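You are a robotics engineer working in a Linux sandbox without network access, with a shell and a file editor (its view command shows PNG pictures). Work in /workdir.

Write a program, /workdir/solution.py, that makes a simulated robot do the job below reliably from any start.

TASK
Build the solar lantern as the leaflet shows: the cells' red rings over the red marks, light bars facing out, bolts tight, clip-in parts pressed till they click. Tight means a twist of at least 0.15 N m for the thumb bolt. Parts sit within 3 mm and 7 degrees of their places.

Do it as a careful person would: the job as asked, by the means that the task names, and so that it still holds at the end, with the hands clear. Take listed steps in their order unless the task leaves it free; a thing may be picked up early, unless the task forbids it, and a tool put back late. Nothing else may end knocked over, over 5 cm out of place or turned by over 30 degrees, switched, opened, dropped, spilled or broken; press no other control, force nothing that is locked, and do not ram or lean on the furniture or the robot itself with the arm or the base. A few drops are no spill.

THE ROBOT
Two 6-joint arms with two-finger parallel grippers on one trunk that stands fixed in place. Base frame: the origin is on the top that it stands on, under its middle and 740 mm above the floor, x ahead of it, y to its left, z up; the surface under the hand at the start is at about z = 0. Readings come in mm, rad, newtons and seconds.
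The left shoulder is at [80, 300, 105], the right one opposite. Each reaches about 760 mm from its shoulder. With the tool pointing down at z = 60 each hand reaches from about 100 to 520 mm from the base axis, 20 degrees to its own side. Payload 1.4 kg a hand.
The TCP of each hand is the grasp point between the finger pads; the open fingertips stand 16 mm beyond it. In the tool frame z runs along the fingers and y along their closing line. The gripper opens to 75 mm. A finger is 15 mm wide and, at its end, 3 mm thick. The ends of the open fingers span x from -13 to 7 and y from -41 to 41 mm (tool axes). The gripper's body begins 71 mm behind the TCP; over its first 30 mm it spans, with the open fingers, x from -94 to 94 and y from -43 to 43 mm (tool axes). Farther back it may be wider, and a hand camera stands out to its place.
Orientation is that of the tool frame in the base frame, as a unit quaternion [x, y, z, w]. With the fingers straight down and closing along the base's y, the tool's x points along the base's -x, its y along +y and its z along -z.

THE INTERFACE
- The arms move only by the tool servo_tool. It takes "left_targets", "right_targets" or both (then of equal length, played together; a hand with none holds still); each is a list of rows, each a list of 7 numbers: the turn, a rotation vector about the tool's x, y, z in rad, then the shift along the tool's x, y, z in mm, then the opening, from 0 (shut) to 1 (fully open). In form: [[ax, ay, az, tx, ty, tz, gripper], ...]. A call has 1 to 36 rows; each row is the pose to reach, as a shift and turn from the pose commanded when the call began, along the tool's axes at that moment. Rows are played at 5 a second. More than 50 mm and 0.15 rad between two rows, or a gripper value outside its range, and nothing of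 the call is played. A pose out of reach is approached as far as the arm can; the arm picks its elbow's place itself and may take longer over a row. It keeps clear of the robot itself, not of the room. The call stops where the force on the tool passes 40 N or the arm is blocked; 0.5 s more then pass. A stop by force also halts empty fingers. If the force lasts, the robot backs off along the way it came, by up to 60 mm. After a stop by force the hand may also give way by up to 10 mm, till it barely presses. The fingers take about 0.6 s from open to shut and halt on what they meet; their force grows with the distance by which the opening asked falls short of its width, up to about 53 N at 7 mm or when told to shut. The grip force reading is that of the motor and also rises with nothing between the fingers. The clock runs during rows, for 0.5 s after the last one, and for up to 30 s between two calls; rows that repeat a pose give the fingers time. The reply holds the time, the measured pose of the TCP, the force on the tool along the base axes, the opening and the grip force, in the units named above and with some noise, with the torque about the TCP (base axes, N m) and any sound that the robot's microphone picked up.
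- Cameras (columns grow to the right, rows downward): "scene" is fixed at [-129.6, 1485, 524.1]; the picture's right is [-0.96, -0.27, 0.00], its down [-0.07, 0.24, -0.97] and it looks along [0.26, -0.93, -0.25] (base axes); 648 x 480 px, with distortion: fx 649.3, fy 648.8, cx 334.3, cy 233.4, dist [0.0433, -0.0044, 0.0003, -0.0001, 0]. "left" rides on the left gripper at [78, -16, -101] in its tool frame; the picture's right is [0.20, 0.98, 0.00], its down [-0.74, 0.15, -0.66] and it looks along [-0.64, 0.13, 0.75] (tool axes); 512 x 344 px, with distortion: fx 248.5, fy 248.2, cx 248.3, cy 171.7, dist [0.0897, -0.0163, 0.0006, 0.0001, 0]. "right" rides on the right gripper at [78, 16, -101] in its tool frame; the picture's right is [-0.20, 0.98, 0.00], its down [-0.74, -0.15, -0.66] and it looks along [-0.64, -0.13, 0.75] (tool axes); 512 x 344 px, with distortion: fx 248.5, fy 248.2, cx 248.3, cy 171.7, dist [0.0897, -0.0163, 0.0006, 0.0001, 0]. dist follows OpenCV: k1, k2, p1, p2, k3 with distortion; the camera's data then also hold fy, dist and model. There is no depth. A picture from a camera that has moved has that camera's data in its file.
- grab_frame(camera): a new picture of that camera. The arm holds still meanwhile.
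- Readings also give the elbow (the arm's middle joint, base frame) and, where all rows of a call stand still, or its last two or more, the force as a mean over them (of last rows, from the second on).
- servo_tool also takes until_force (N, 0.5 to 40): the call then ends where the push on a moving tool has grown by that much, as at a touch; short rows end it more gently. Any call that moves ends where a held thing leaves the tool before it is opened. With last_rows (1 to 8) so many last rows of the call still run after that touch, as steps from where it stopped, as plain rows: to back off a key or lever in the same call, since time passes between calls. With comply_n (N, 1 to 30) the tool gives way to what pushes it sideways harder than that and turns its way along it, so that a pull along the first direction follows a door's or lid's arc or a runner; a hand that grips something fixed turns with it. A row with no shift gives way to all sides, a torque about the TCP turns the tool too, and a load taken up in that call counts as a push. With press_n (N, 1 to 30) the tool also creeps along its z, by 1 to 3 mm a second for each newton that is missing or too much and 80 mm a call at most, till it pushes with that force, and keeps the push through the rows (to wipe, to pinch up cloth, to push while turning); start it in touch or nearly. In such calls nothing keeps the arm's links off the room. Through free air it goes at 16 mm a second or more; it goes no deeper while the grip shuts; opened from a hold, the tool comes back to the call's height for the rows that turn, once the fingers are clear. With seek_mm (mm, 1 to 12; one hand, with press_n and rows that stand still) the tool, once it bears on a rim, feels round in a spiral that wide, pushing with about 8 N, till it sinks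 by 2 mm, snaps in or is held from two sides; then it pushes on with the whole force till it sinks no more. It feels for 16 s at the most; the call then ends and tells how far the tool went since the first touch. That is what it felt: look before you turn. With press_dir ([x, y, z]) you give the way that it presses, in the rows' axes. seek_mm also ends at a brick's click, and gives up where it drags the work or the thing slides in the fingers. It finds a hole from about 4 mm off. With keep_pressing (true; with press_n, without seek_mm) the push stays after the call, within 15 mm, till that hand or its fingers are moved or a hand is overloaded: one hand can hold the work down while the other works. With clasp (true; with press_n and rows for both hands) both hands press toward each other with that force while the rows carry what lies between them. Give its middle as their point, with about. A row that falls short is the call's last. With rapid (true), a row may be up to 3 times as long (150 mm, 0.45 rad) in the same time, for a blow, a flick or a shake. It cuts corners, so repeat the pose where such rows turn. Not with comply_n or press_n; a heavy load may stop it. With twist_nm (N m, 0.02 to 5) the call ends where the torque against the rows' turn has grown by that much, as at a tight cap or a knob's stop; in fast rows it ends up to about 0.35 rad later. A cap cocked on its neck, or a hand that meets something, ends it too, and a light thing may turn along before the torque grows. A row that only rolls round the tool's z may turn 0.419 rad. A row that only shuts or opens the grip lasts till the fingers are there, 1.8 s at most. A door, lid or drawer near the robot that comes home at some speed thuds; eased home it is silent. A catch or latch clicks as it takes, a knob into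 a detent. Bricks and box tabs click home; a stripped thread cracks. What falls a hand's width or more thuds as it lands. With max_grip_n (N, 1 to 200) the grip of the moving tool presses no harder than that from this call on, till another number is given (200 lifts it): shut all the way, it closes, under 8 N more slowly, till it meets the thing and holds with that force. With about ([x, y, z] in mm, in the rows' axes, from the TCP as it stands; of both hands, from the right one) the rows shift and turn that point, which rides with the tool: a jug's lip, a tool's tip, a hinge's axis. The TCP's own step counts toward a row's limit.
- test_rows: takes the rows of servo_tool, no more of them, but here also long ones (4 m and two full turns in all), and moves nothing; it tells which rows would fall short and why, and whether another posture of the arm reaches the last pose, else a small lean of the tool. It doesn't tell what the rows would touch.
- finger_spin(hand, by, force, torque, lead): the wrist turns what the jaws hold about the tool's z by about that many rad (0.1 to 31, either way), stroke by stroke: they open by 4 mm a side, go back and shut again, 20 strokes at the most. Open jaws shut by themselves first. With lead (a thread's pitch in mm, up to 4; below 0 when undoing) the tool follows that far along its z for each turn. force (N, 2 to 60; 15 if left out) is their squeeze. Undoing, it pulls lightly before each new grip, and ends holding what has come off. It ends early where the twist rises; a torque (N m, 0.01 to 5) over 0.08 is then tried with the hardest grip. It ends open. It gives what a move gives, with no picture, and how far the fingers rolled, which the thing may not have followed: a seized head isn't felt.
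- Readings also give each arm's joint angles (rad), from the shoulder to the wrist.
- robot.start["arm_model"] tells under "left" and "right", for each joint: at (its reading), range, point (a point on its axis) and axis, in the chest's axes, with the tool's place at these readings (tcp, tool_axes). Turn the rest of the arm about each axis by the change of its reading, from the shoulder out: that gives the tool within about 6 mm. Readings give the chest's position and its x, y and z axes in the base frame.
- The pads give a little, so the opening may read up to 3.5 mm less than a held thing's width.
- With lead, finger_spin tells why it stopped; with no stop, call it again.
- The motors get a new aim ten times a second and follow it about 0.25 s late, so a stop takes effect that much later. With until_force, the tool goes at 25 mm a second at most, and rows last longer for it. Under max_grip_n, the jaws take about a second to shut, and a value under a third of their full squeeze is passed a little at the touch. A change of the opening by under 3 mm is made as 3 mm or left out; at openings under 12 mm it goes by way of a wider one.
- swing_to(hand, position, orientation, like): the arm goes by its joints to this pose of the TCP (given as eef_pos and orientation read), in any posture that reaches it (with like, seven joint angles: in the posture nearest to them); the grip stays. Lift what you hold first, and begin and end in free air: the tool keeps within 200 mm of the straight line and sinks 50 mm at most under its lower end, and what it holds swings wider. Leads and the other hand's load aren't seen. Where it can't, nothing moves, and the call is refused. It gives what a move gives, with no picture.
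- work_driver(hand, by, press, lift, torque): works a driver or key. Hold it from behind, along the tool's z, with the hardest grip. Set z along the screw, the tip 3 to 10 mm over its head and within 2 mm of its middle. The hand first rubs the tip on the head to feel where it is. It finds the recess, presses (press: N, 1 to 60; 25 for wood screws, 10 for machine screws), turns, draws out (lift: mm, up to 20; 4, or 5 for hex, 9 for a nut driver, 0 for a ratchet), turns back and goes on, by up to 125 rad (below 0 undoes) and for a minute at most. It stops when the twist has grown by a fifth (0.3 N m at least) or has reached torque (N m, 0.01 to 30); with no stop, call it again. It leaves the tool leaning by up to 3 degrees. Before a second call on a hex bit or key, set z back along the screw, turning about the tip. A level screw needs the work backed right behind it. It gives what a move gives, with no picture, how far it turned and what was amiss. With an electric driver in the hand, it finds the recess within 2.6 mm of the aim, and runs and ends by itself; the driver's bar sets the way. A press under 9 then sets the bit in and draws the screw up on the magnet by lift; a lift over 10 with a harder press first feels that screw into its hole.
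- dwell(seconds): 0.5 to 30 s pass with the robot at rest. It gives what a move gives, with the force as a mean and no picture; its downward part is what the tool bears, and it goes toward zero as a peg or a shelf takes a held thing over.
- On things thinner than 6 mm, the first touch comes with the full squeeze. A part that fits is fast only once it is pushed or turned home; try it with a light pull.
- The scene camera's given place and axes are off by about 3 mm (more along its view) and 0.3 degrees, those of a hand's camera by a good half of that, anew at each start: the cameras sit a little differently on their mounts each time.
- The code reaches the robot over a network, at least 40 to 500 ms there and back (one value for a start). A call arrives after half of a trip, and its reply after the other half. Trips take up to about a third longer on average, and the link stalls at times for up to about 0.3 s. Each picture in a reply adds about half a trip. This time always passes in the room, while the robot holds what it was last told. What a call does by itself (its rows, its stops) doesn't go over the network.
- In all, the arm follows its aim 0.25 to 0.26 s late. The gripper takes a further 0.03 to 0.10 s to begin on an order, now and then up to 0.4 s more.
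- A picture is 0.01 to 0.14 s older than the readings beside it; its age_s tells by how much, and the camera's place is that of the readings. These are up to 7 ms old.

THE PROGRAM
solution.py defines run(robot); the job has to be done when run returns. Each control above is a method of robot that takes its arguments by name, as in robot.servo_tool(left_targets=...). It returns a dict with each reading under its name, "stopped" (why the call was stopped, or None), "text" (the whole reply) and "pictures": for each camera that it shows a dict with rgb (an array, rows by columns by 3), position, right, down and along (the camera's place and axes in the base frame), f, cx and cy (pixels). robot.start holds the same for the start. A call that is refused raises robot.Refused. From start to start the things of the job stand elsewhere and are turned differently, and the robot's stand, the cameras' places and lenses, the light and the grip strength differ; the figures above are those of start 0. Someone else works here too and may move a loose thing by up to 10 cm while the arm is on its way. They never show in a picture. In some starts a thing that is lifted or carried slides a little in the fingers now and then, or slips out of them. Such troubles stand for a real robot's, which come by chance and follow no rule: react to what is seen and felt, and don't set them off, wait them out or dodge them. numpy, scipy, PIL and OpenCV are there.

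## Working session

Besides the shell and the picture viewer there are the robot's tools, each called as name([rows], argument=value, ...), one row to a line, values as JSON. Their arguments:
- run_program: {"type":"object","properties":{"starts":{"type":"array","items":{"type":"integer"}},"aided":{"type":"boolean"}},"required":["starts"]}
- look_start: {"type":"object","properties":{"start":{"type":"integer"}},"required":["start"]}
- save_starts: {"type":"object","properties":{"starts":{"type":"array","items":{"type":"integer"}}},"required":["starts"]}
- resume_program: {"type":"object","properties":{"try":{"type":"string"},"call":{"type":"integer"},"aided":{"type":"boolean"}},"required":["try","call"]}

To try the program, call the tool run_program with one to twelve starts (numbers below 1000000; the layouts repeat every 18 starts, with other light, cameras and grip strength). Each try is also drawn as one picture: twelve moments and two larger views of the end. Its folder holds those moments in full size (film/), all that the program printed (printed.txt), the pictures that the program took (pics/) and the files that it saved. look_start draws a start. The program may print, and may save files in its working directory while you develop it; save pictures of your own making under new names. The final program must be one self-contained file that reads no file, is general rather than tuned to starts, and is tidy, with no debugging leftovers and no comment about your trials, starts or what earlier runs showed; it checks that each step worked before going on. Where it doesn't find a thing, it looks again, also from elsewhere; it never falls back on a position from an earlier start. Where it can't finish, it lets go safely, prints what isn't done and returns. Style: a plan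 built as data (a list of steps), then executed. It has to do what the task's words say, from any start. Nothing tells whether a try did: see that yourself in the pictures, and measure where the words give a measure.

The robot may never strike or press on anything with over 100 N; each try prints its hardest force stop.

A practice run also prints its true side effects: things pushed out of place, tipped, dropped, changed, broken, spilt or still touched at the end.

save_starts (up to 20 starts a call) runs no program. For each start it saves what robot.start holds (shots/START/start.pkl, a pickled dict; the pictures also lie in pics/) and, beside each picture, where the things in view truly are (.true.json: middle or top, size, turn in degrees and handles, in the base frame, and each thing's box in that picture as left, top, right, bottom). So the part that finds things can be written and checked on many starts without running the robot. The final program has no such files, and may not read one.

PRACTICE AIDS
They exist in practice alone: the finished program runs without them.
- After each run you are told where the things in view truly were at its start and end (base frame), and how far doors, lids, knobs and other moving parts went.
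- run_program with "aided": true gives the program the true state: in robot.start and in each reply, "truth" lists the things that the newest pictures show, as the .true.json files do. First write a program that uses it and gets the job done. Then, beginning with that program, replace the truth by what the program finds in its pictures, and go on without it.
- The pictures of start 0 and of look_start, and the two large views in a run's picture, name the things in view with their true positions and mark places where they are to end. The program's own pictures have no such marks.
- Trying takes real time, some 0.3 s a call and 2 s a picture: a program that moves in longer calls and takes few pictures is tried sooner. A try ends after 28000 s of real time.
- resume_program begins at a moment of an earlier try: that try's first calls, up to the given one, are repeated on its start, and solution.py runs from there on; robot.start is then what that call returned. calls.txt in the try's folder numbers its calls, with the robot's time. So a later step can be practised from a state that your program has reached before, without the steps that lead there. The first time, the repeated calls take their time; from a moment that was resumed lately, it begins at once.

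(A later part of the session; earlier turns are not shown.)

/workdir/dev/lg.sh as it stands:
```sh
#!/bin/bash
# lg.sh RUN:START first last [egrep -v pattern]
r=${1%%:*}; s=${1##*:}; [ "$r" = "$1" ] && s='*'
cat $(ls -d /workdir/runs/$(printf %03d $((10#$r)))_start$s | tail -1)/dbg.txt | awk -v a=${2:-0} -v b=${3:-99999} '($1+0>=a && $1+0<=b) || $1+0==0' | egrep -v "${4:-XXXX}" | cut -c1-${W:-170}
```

View /tmp/a.png

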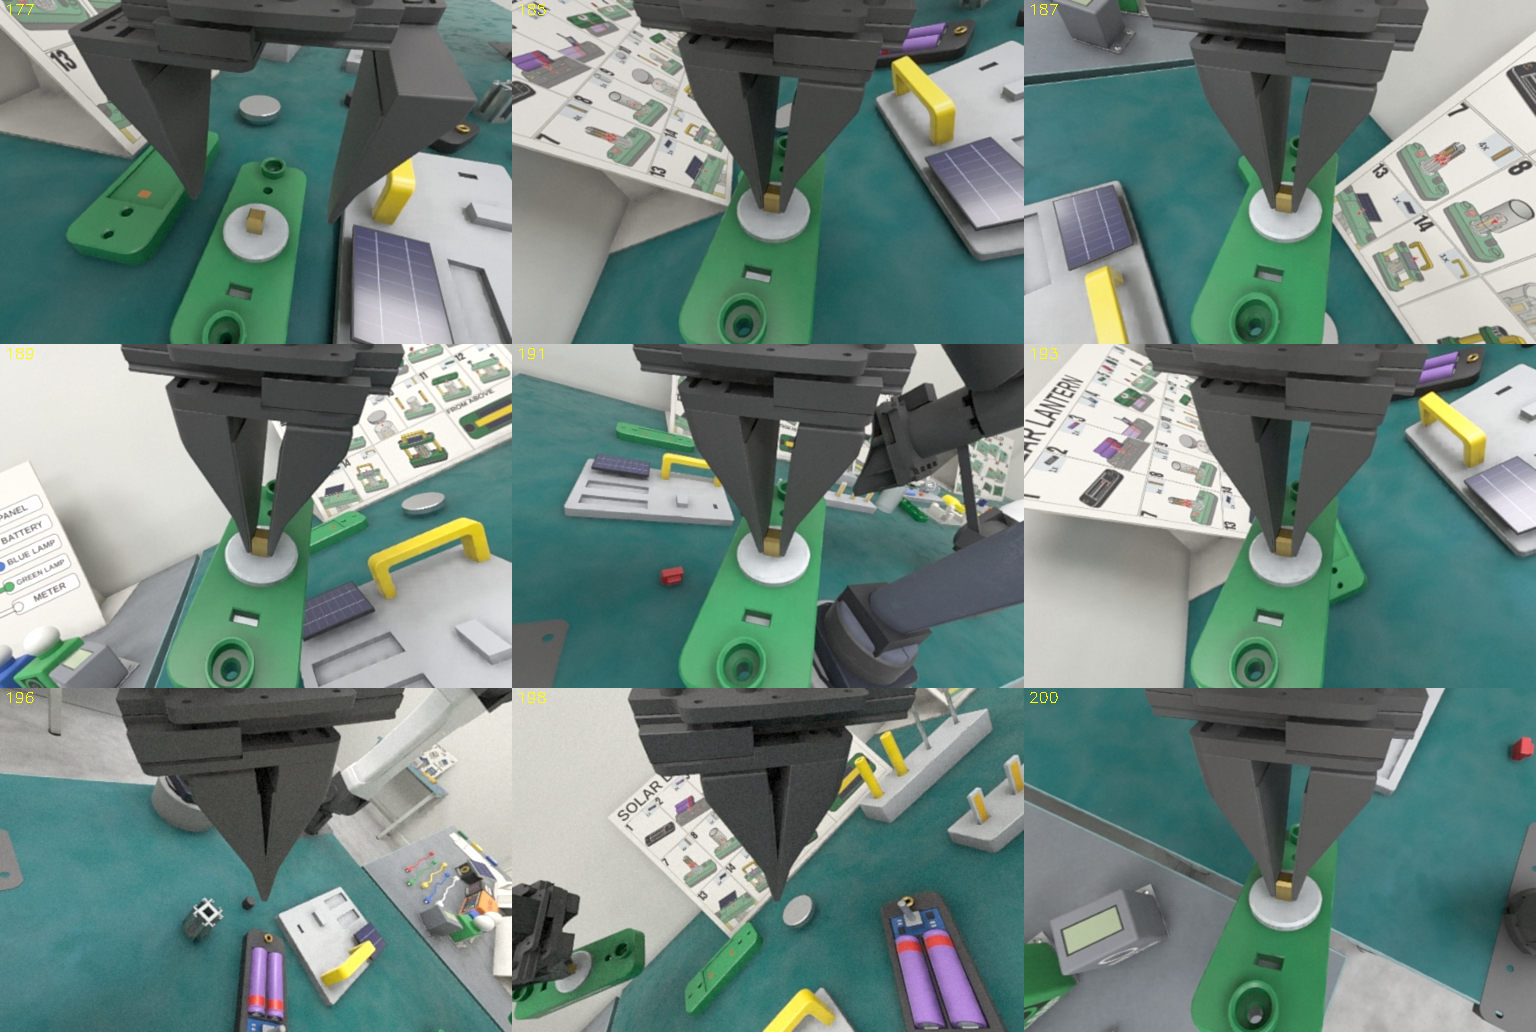

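```bash
cd /workdir; dev/lg.sh 22:1 150 480 'solution.py|^ ' | cut -c1-150 | grep -v "^[0-9]* held" | awk '{ if ($2=="take") sub(/true.*/,""); print}' | head -150
```

```text
150 push 8 [-0.3 -0.2 0.1]
154 see l foot 0.70; board 0.72 [-0.3 0.5 -1.  0.3 -0.4 2.9]
155 see r foot 0.77; board 0.74
155 misfit [0.40 -0.22]  true [358.0, 77.0, 29.0] yaw -19.0 tilt 0 (belief [365.2 71.5 28.8] -18) on foot [38.3 0.1 29. ]
155 STATE before deck t=379 cpu=63
155 take deck left c3.0 w56 | lean 6 x0 o74 c0.8 | lean 6 x0 o68 c0.6 
157 see l deck 0.58 [-2.8 2.2 0.1 0.2 0.3 0.2]
165 see l deck 0.63 [1.2 -0.2 -0.4 0.1 -0.2 0. ]
169 see l deck 0.74
168 see r foot 0.63 [-1.5 -1.1 1.4 -0.1 -0.2 -0. ]; deck 0.64 [-1.5 -1.3 0. -0.2 0.5 -0.1]
172 see l deck 0.74
171 see r foot 0.73; deck 0.65 [-1.2 -1.1 0.4 0.1 -0.3 -0.1]
175 see l deck 0.74
174 see r foot 0.71; deck 0.67 [-0.8 -0.2 -0.5 0.2 -0. -0.1]
175 insert doubt 0.67
180 peck [0. 0. 0.] -> [-1.1 -0.1 0.4 -0.3 0.2 -0. ] lowest 2.50
182 push 8 [0.4 0.3 -0.4]
186 see l deck 0.86 [-0.7 -0.5 0.6 0.3 0.3 0.1]
187 see r foot 0.72 [-0.9 0.4 -0.1 -0.2 0.1 -0.4]; deck 0.73 [0.2 0.5 -0.9 -0.4 -0.1 0.1]
187 misfit [0.08 -0.00]  true [393.0, 64.0, 35.0] yaw 161.0 tilt 0 (belief [401.  56.3 34.2] 160) on foot [0.9 0.3 35. ]
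187 STATE before port stopper t=446 cpu=67
187 relay stopper
187 take stopper left c5.7 w20 | lean 0 x0 o38 c1.2 | lean nan x0 o32 c1.1 
190 see l stopper 0.80 [0.1 1.1 0.3 -0.8 0.1 0. ]
197 see l stopper 0.59 [-0.6 -0. -1.5 0.1 2.6 -0.1]
197 lay down left c5.7 w20 | lean 0 x0 o38 c1.2 | lean nan x0 o32 c1.1 [460.6 380.  19.5]
199 see l stopper 0.53
205 see l stopper 0.73 [0.9 0.8 -0.9 -0.3 0. -0. ]
205 relay stopper
205 take stopper left c7.7 w20 | lean 36 x0 o38 c2.0 | lean 49 x0 o32 c1.9 
207 see l stopper 0.78 [-0.1 -1.5 1.  0.5 0.  0. ]
214 see l stopper 0.92 [-0.6 0.3 -2.8 0.2 1.4 0.1]
214 lay down left c7.7 w20 | lean 36 x0 o38 c2.0 | lean 49 x0 o32 c1.9 [454.8 321.  20. ]
216 see l stopper 0.68
222 see l stopper 0.33
222 SETBACK the stopper is not where it was
222 STATE recover t=500 cpu=74
222 LOCATE stopper [459.9 331.3  7. ] true [452.0, 334.0, 7.0] yaw -120.0 tilt 0 (belief [459.9 331.3  7. ] 60) on foot [37.8 -273.6  7. ]
224 find stopper True true [452.0, 334.0, 7.0] yaw -120.0 tilt 0 (belief [462.3 329.7  7. ] 60) on foot [37.8 -273.6  7. ]
224 take stopper left c6.1 w20 | lean 6 x0 o38 c0.6 | lean 6 x0 o32 c2.0 
226 see l stopper 0.81 [-0.5 2.1 -1.  0.  0.  0. ]
235 see l stopper 0.77
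239 see l stopper 0.85; deck 0.88 [1.5 0.3 -0.3 0.1 -0. -0. ]
238 see r foot 0.76 [2.1 -0.9 0.7 -0.1 -0.  0.2]; deck 0.76
242 see l stopper 0.84; deck 0.87
241 see r foot 0.70 [-2.1 0.2 0.3 -0.  0. -0.4]; deck 0.77; stopper 0.89 [-0.4 0.5 1.4 0. -0.3 0. ]
245 see l stopper 0.81; deck 0.84 [-0.4 -2.7 0.1 0. -0.  0.4]
244 see r foot 0.56 [0.3 1.8 0.  0.  0. -0. ]; deck 0.78; stopper 0.86 [0.9 -0.4 -1.2 0.3 0.1 0.1]
245 insert doubt 0.61
248 peck [0. 0. 0.] -> [0.6 -0.2 4.4 -0.1 -0.3 -0.2] lowest 4.05
251 peck [-0.4 0.3 1. ] -> [0.1 1.4 4.3 -0.1 -0.2 3.8] lowest 4.05
254 peck [0.1 -0.7 0.5] -> [2.3 -0.4 3. -0. -0.8 2. ] lowest 4.05
256 push 22 [0.  0.7 -1. ]
260 see l deck 0.83 [-0.6 -1.8 0.1 -0.  0.  0.1]; stopper 0.91 [0.9 0.3 0.9 -0.4 0.9 0.9]
261 see r foot 0.64 [0.6 1.1 0. -0.  0. -0.1]; deck 0.81; stopper 0.88
261 misfit [0.80 1.28]  true [429.0, 51.0, 38.0] yaw 161.0 tilt 0 (belief [437.  44.9 37.3] -19) on foot [-37.3  0.2 38. ]
261 poke 22
269 # heard: snap
270 push 22 [-0.1 1.5 -1.4]
271 STATE before dimmer knob t=584 cpu=78
271 take knob right c5.0 w15 | lean 12 x0 o33 c1.2 | lean 12 x0 o27 c1.2 
273 see r knob 0.69 [-0.5 0.3 0.2 0.2 0.  2. ]
279 see r knob 0.88
285 see r knob 0.52; deck 0.82 [1.6 2.2 -0.3 0.1 -0.1 0.1]
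284 see l foot 0.71 [-0.7 3.1 2.  0.3 -0. -0.4]; deck 0.70; knob 0.94 [0.1 0.8 1.8 -0.6 -0.1 0. ]
288 see r knob 0.61; deck 0.79
287 see l foot 0.70; deck 0.68; knob 0.77
288 insert doubt 0.49
291 peck [0. 0. 0.] -> [0.6 0.1 8.8 0.1 0.6 -0.1] lowest 4.50
294 peck [-0.4 0.3 1. ] -> [-0.2 1.7 8.5 0.3 0.1 -0.2] lowest 4.50
297 peck [0.1 -0.7 0.5] -> [-0.8 1.8 8.9 0.2 0.6 0.1] lowest 4.50
300 peck [0.5 0.7 -0.7] -> [-2. -1.5 9.6 0.1 0.4 0.2] lowest 4.50
303 see r knob 0.56; deck 0.76 [-1.7 1.1 0.1 -0. -0. -0.1]
302 see l foot 0.69 [1. -0.5 0. -0. -0.  0.2]; deck 0.69
305 peck [-1. -0.2 -0.9] -> [0.2 1.6 7.9 0.3 0. -0.2] lowest 4.50
307 peck [0.9 -0.6 0.2] -> [-1.2 0.4 9.1 0.6 0.5 0.4] lowest 4.50
310 peck [-0.3 1.2 1. ] -> [-2.5 0.7 10.1 0.4 0.6 -0. ] lowest 4.50
314 peck [-0.6 -1.2 0.3] -> [1.4 0.8 1.6 0. -0.2 -0.1] lowest 4.50
315 # heard: snap
316 push 22 [-1.3 0.1 -2.3]
320 see r deck 0.78; knob 0.53
321 see l foot 0.75; deck 0.73; knob 0.87 [-0.1 0.4 0.5 -0.9 1.4 -0. ]
321 misfit [0.39 0.36] click true [358.0, 76.0, 44.0] yaw -94.0 tilt 0 (belief [364.1 69.1 43.6] -140) on foot [37.9 1. 44. ]
321 STATE before lamp core t=664 cpu=82
321 take core left c2.5 w29 | lean 18 x0 o47 c0.7 | lean 18 x0 o41 c0.6 
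324 see l core 0.79 [1.6 1.6 0.2 0.1 -0.  0.1]
333 see l core 0.85 [-0.8 -0.2 1.9 0.3 0.7 0.2]
338 see l core 0.78; deck 0.86 [-0.4 -2.5 0.7 -0.1 0.  0.5]
337 see r foot 0.75 [1.8 -0.3 -0.2 -0. -0.1 -0.1]; deck 0.73 [-0.  0.8 0.4 -0.2 -0.1 0.3]; core 0.88
341 see l core 0.74; deck 0.89
340 see r foot 0.70; deck 0.73; core 0.75
341 insert doubt 0.45
345 peck [0. 0. 0.] -> [0.1 0.1 1.3 0. -0.2 -0.1] lowest 2.50
347 push 8 [-0.2 0.  0. ]
351 see l deck 0.86 [0.7 1.6 0.1 0. -0.1 -0.5]; core 0.89 [-0.1 -0.3 1.3 -0.2 0.3 0.2]
352 see r foot 0.76 [-0.3 -1.4 0.  0.  0.  0.3]; deck 0.72; core 0.92
352 misfit [0.33 1.46]  true [393.0, 64.0, 59.0] yaw 161.0 tilt 0 (belief [399.6 57.8 59.2] 161) on foot [0.9 0.3 59. ]
352 STATE before light bar 1 t=719 cpu=86
352 take bar left c4.6 w12 | lean 30 x0 o30 c0.8 | lean 30 x0 o24 c1.6 
355 see l bar rack 0.89 [-1.6 0.7 -0.7 0.1 0.2 0.1]; bar 0.63
358 SETBACK something is in the way to the bar
358 take bar left c4.6 w12 | lean 30 x0 o30 c0.8 | lean 30 x0 o24 c1.5 
360 see l bar rack 0.86; bar 0.65
369 see l bar 0.55 [-0.3 0.4 0.2 1.6 0.4 0.2]
373 see l bar 0.51; deck 0.81 [0.4 -1.  0.7 -0.1 0.1 0.1]; core 0.89
372 see r foot 0.61; deck 0.80; core 0.93; bar 0.66 [-0.1 -0.9 0.6 -0.5 -0.2 -0. ]
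376 see l bar 0.51; deck 0.78 [0.3 0.8 0.2 -0.  0.  0.2]; core 0.86
375 see r foot 0.76; deck 0.79; core 0.93; bar 0.67
376 insert doubt 0.49
383 peck [0. 0. 0.] -> [-1.4 1.8 0.4 0.1 0.6 -0.3] lowest 2.50
387 see l foot 0.70; deck 0.72; core 0.87; bar 0.64 [-0.3 -0.1 -1.1 -1.9 -0.6 0.5]
388 see r foot 0.61; deck 0.81; core 0.91; bar 0.63
388 misfit [1.28 -0.37]  true [397.0, 75.0, 70.0] yaw 161.0 tilt 0 (belief [403.3 69.  69.8] 161) on foot [0.9 -11.4 70. ]
388 STATE before light bar 2 t=780 cpu=91
388 take bar right c4.8 w3 | lean 30 x0 o21 c0.7 | lean 30 x0 o15 c1.4 
390 see r bar rack 0.80 [-0.4 -1.3 0.4 -0.  0. -0. ]; bar 0.64
399 see r bar 0.64 [-2.4 0.  0.8 0.2 2.3 0.1]
404 see r bar 0.65; deck 0.76 [0.9 0.7 0.  0. -0.2 0.3]; core 0.89
403 see l foot 0.48 [-1.8 1.1 1.  0.1 0.1 0.4]; deck 0.80; core 0.89; bar 0.47 [1.  0.3 2.2 -0.1 -1.6 -0.3]
407 see r bar 0.65; deck 0.75 [-2.3 0.4 0.4 0. -0. -0.3]; core 0.87
406 see l foot 0.52 [1.3 0.1 -0.1 0.  0.2 0.5]; deck 0.79; core 0.82; bar 0.57
407 insert doubt 0.42
410 peck [0. 0. 0.] -> [-2.4 -1. 35.4 0.5 1.  0.1] lowest 2.50
417 peck [-0.4 0.3 1. ] -> [-1.2 -1.5 1.6 0.2 0.5 3.7] lowest 2.50
421 see r deck 0.69 [-1.7 -0.2 0.5 -0.  0. -0.4]; core 0.87; bar 0.72 [-1.4 -0. -1.1 -0.6 -3. -0.9]
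422 see l foot 0.58 [0.9 0.2 -0.  0.1 0.1 1. ]; deck 0.78; core 0.82; bar 0.59 [0.4 -0.  0.6 0.  2.3 -0.3]
422 misfit [0.70 -0.30]  true [384.0, 68.0, 70.0] yaw -112.0 tilt 0 (belief [390.1 61.3 70.1] -111) on foot [10.8 -0.3 70. ]
422 STATE before light bar 3 t=845 cpu=97
422 take bar left c5.2 w3 | lean 42 x0 o21 c0.9 | lean 42 x15 o15 c2.5 
425 see l bar rack 0.86 [-0.2 -2.4 -0.9 -0.2 0.1 0. ]; bar 0.49
434 see l bar 0.53 [-1.4 -0.2 -1.1 -0.5 1.5 -0.5]
438 see l bar 0.49 [0.8 0.1 0.6 0.4 -0.5 -0.1]; deck 0.83 [-0.1 -3.  1. -0.2 -0.  0.4]; core 0.88
437 see r deck 0.74 [2.3 0.2 0.4 -0. -0.1 0.3]; core 0.87; bar 0.60 [1.6 -0.9 -2.2 -0. -1.1 -0.2]
441 see l bar 0.52; deck 0.80 [-0.3 1.4 -0.2 0. -0.  0.5]; core 0.88
440 see r foot 0.73 [0.7 -1.2 -0.1 -0. -0.  0.4]; deck 0.74; core 0.83; bar 0.63
441 insert doubt 0.41
445 peck [0. 0. 0.] -> [8.4 -1.7 29.2 -0.5 -1.8 0.2] lowest 17.17
448 peck [-0.4 0.3 1. ] -> [4.  0.1 29. -0. -0.9 3.7] lowest 17.17
451 peck [0.1 -0.7 0.5] -> [5.7 -3.1 28.9 -0.5 -1.3 2. ] lowest 17.17
454 peck [0.5 0.7 -0.7] -> [6.1 -1.2 28.9 -0.5 -1.6 -2.7] lowest 17.17
457 see l bar 0.53 [1.6 0.1 3.5 0.4 -0. -0.1]; deck 0.85 [0.3 2.8 0.  0.1 -0.  0.3]; core 0.79
456 see r foot 0.72 [0.5 -1.6 -0. -0. -0.  0.1]; deck 0.76; core 0.79; bar 0.65 [-1.  0.3 2.1 0.3 0.4 0.2]
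460 peck [-1. -0.2 -0.9] -> [-0.3 2.3 9.8 0.4 0.1 -3.2] lowest 17.17
464 see l deck 0.86; core 0.69; bar 0.55 [-1.9 -0.5 0.  0.6 -4. -1.2]
465 see r foot 0.72; deck 0.76; core 0.79; bar 0.71 [1.6 1. -0.9 1.2 3.4 0. ]
465 misfit [1.21 -0.52]  true [390.0, 53.0, 70.0] yaw -22.0 tilt 0 (belief [394.9 47.5 69.8] -22) on foot [-0. 11.7 70. ]
465 STATE before light bar 4 t=937 cpu=104
465 take bar right c5.4 w3 | lean 24 x0 o21 c0.9 | lean 24 x15 o15 c2.6 
467 see r bar rack 0.83 [2.5 -1.  0.9 -0. -0.2 -0.3]; bar 0.58 [-0.5 1.1 -0.3 -1. -0.5 -0. ]
476 see r bar 0.43 [1.8 -0.1 0.7 -0.2 -2.1 0.3]
```

```bash
cd /workdir && ls && wc -l src/*
```

```text
__pycache__
bak
dev
pics
runs
shots
solution.py
src
start0
   106 src/10_geom.py
   235 src/20_solids.py
   286 src/30_vision.py
   108 src/35_parts.py
   108 src/40_kinematics.py
   132 src/45_belief.py
   196 src/50_arm.py
   261 src/55_eyes.py
    76 src/57_clutter.py
   167 src/60_room.py
   256 src/65_grasps.py
   204 src/70_bench.py
   116 src/75_hands.py
    40 src/78_sites.py
    25 src/80_plan.py
   148 src/83_fitting.py
   107 src/84_screwing.py
   206 src/85_build.py
     9 src/90_run.py
  2786 total
```

```bash
cd /workdir && cat src/75_hands.py src/78_sites.py src/80_plan.py
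```

```text
# ---------------------------------------------------------------- taking and placing

SQUEEZE = {'globe': 20}
CREEP, SLIDE = spread_of(0.2, 0.05, 0.2, 0.1, 0.3, 0.1), spread_of(4, 0.2, 4, 0.5, 8, 0.5)
IN_GRIP = np.diag(1 / np.array([np.inf, 0.3, np.inf, 1 * DEG, np.inf, 1 * DEG]) ** 2)


class Hands(Bench):
    def root_of(self, thing):
        return self.root_of(thing.parent) if isinstance(thing.parent, Thing) else thing

    def lift_of(self, part):
        """How far a part has to rise to be well clear of what it sits in."""
        own = self.family(part)
        around = Room(None, [(each.shape, each.pose()) for each in self.family(self.root_of(part)) if each not in own])
        heights = np.arange(0, 150, 3.0)
        gaps = around.gaps(carried(raised(part.pose(), heights), skin_balls(part.shape, UPRIGHT)))
        return 22 + heights[gaps < 2].max(initial=0)

    def pick_of(self, part):
        return Pick(self.room(*self.family(part)), part.kind, part.pose(), self.lift_of(part))

    def check_on(self, view, part):
        """Makes sure by a picture that a loose part is where it was."""
        root = self.root_of(part)
        root.loosen(level_doubt(root.pose(), 0.5, 0.05, 0.05, 0.5))
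        below = own = self.see_lying(view, root)
        if root is not part:
            own = self.eyes.observe(view, part, 0.4, 4 * IN_SEAT)
        if (own or 0) < (0.3 if root is not part and (below or 0) > 0.5 else 0.42):
            self.lose(root if (below or 1) < 0.35 else part)
            raise Setback(f'the {part.kind} is not where it was')
        if part.kind != 'foot' and self.read_details([view], part):
            raise Setback(f'the {part.kind} lies the other way round')

    def take(self, part, move):
        """Grips a part and lifts it."""
        arm, pick = move.arm, move.pick
        grasp = inv(part.pose()) @ pick.tool
        if not self.travel(arm, arm.joints_for(backed(pick.tool, move.back)), pick.opening):
            raise Setback(f'no way to the {part.kind}')
        self.check_on(self.snap(arm), part)
        tool = part.pose() @ grasp
        arm.slide_to(backed(tool, move.back - 6))
        arm.slide_to(backed(tool, 5), 10)
        if norm(twist_of(inv(backed(tool, 5)) @ arm.hand.pose())[:3]) > 5:
            arm.slide_to(backed(tool, move.back), 10)
            raise Setback(f'something is in the way to the {part.kind}')
        arm.home_on(backed(tool, 5), 1.0, 2)
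        arm.slide_to(tool, 3, free=False)
        arm.home_on(tool, 1.4, 1)
        lift = self.lift_of(part)
        arm.settle()
        arm.grip(0, SQUEEZE.get(part.kind, 200))
        if not -min(4.5, 0.7 * move.width) < arm.width - move.width < 2:
            arm.grip(pick.opening)
            arm.slide_to(backed(tool, move.back), 10)
            self.lose(part)
            raise Setback(f'the fingers missed the {part.kind}')
        part.hang_on(arm.hand)
        self.align(part, arm, move.hold, grasp)
        arm.held, arm.held_width, arm.move, arm.hold = part, arm.width, move, inv(part.local)
        arm.slide_to(raised(arm.hand.pose(), lift), 10)
        self.see_held(self.snap(arm), part)

    def align(self, part, arm, hold, grasp):
        """The fingers centre a part and turn its faces their way."""
        wanted = inv(hold) @ nearest_twin(part.kind, inv(hold), inv(grasp))
        to_part = adjoint(inv(part.local))
        part.loosen(to_part @ spread_of(0.8, 4, 0.8, 8, 1.5, 5) @ to_part.T)
        to_tool = adjoint(wanted)
        self.belief.learn(part, arm.hand, wanted, to_tool.T @ IN_GRIP @ to_tool)

    def plan_held(self, arm, place):
        """The best way to put a held part down with the grip as it is now."""
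        arm.hold = inv(arm.held.local)
        grip = Grasps(*[np.array([value]) for value in (arm.hold, EZ, arm.move.width, arm.move.back, 0.0)])
        return plan_move([arm], grip, None, place)

    def see_held(self, view, part):
        """Follows a held part, which may have slid between the fingers."""
        to_part = adjoint(inv(part.local))
        part.loosen(to_part @ CREEP @ to_part.T)
        return self.eyes.observe(view, part, 0.38, to_part @ SLIDE @ to_part.T)

    def see_lying(self, view, thing):
        """Follows a thing on the bench, which may have been nudged."""
        return self.eyes.observe(view, thing, 0.42, level_doubt(thing.pose(), 5, 0.05, 0.05, 4))

    @staticmethod
    def push(arm, force, point, rows=6):
        """Winds the arm up to press down with a force at a point in the tool's frame, then lets off."""
        start, wound = arm.aim, arm.give(arm.joints, -force * EZ, point)
        arm.play([start + wound * share for share in (*np.linspace(0, 1, rows + 1)[1:], 1, 1)])
        arm.play([arm.aim + (arm.joints - arm.aim) * share for share in (0.4, 0.7, 0.85)])

    @staticmethod
    def let_go(arm, opening, back):
        arm.held = None
        arm.play([arm.aim + (arm.joints - arm.aim) * 0.7])
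        arm.grip(opening)
        arm.slide_to(backed(arm.hand.pose(), back), 10)

    def poke(self, point, force):
        """Presses down on a point with the shut fingers' ends."""
        cost, arm, tool, tip = min((plan_poke(self.room(), arm, point) for arm in self.arms), key=lambda plan: plan[0])
        if cost == np.inf or not self.travel(arm, arm.joints_for(raised(tool, 14)), 0):
            return
        arm.slide_to(raised(tool, 4), 4)
        arm.home_on(raised(tool, 4), 0.7)
        arm.slide_to(raised(tool, -6), 2, free=False)
        self.push(arm, force, tip)
        arm.slide_to(raised(arm.hand.pose(), 16), 8)

    def clicks(self):
        return sum(arm.clicks for arm in self.arms)
# ---------------------------------------------------------------- choosing places on the bench

REGRASP = 12.0
SPARE_PLACES = [(x, y) for x in range(180, 461, 56) for y in range(-330, 451, 60)]
LAYS = {'stopper': [UPRIGHT, rot_y(5), rot_y(9)]}  # how a part is let go on the bench, if not as it usually lies


def lying(shape, way):
    """A shape's pose when it is turned in some way and touches the bench."""
    return shift(z=shape.floor(way)) @ way


def settled(shape, place):
    """The pose that a shape comes to when it is let go on the bench with a small tilt."""
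    up = place[2, :3]
    face = np.eye(3)[np.argmax(np.abs(up))] * np.sign(up[np.argmax(np.abs(up))])
    out = place @ pose(turn(unit(np.cross(face, up)) * np.arccos(min(1.0, face @ up))))
    out[2, 3] = shape.floor(out)
    return out


def free_spots(room, shape, rest, places, headings, clear=14):
    """Poses on the bare bench at which a shape has room, and a cost for what stands near them."""
    spots = np.array([shift(x, y) @ rot_z(heading) for x, y in places for heading in headings])
    skin = spread_over(apply(rest, shape.skin), 80)
    skin[:, 2] = 0
    bare = room.clutter.is_bare(carried(spots, np.c_[skin, skin[:, 2]])[..., :3].reshape(-1, 3)).reshape(len(spots), -1)
    gaps = room.gaps(carried(spots, np.c_[skin + 22 * EZ, np.full(len(skin), 8)]), floor=False)
    low = room.gaps(carried(spots, np.c_[skin + 6 * EZ, np.zeros(len(skin))]), floor=False)
    rows = (low > clear) & (gaps > clear - 8) & (bare.mean(1) > 0.3)
    funnel = [(*apply(rest, shape.middle)[:2], z, radius) for z, radius in ((45, 70), (100, 100), (160, 130))]
    crowding = sum(np.maximum(10 - room.gaps(carried(spots[rows], [ball]), floor=False), 0) for ball in funnel)
    return spots[rows], crowding / 25 + (FAR - low[rows]) / 4


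def table_grasps(arm, kind, grasps, rest):
    """The grasps' costs with the part lying free on the bench."""
    tools = rest @ twins_of(kind)[::1 if LOOKS[kind].turns else 6] @ grasps.tool[:, None]
    gaps = Room(None, []).gaps(carried(tools, hand_balls(arm.sign, grasps.width[:, None] + 10)))
    return gap_costs(gaps, 0.8).min(1)
# ---------------------------------------------------------------- the plan

# seat: the part's pose in the foot's frame. entry, clip: the heights over the seat at which it first meets what takes it
# and at which its clip stops it. drop: how far over the seat it may be let go. press: the push that sends it home, in N.
Step = namedtuple('Step', 'name kind host seat entry clip drop press')
# twist: in N m, with room for the joints' friction.
Tighten = namedtuple('Tighten', 'name host twist')
PLAN = [
    Step('first cell', 'cell', 'foot', shift(CELL_X, CELL_YS[0], 14.7), 9, 5, 3, 16),
    Step('second cell', 'cell', 'foot', shift(CELL_X, CELL_YS[1], 14.7), 9, 5, 3, 16),
    Step('dimmer board', 'board', 'foot', shift(38, 0, 12.2), 3, 0, 1, 8),
    Step('deck', 'deck', 'foot', shift(0, 0, 15), 31, 0, 0, 8),
    Step('port stopper', 'stopper', 'deck', shift(-38, 0, 29.6), 5.8, 2.3, 0, 22),
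    Step('dimmer knob', 'knob', 'deck', shift(38, 0, 36.5), 9.7, 2, 0, 22),
    Step('lamp core', 'core', 'deck', shift(0, 0, 39.7), 14.3, 0, 0, 8),
    *[Step(f'light bar {k + 1}', 'bar', 'lamp core', rot_z(90 * k) @ shift(0, -11.05, 44), 33.7, 0, 22, 0) for k in range(4)],
    Step('globe', 'globe', 'deck', shift(0, 0, 35.4), 60.6, 0, 0, 0),
    Step('mirror disc', 'disc', 'globe', shift(0, 0, 100.4), 9, 0, 0, 0),
    *[Step(f'pillar {k + 1}', 'pillar', 'deck', shift(x, 0, 35.4), 7.7, 0, 0, 0) for k, x in enumerate(BOLT_XS)],
    Step('roof', 'roof', 'deck', shift(0, 0, 117.5), 6, 0, 0, 8),
    *[Step(f'thumb bolt {k + 1}', 'bolt', 'roof', shift(x, 0, 12), 121.5, 0, 0, 0) for k, x in enumerate(BOLT_XS)],
    *[Tighten(f'tightening thumb bolt {k}', f'thumb bolt {k}', 0.3) for k in (1, 2)],
    Step('solar panel', 'panel', 'roof', shift(0, 0, 131.9), 1.6, 1, 3, 22),
    Step('handle', 'handle', 'roof', shift(0, 0, 133.5), 7.6, 2, 3, 22),
]
```

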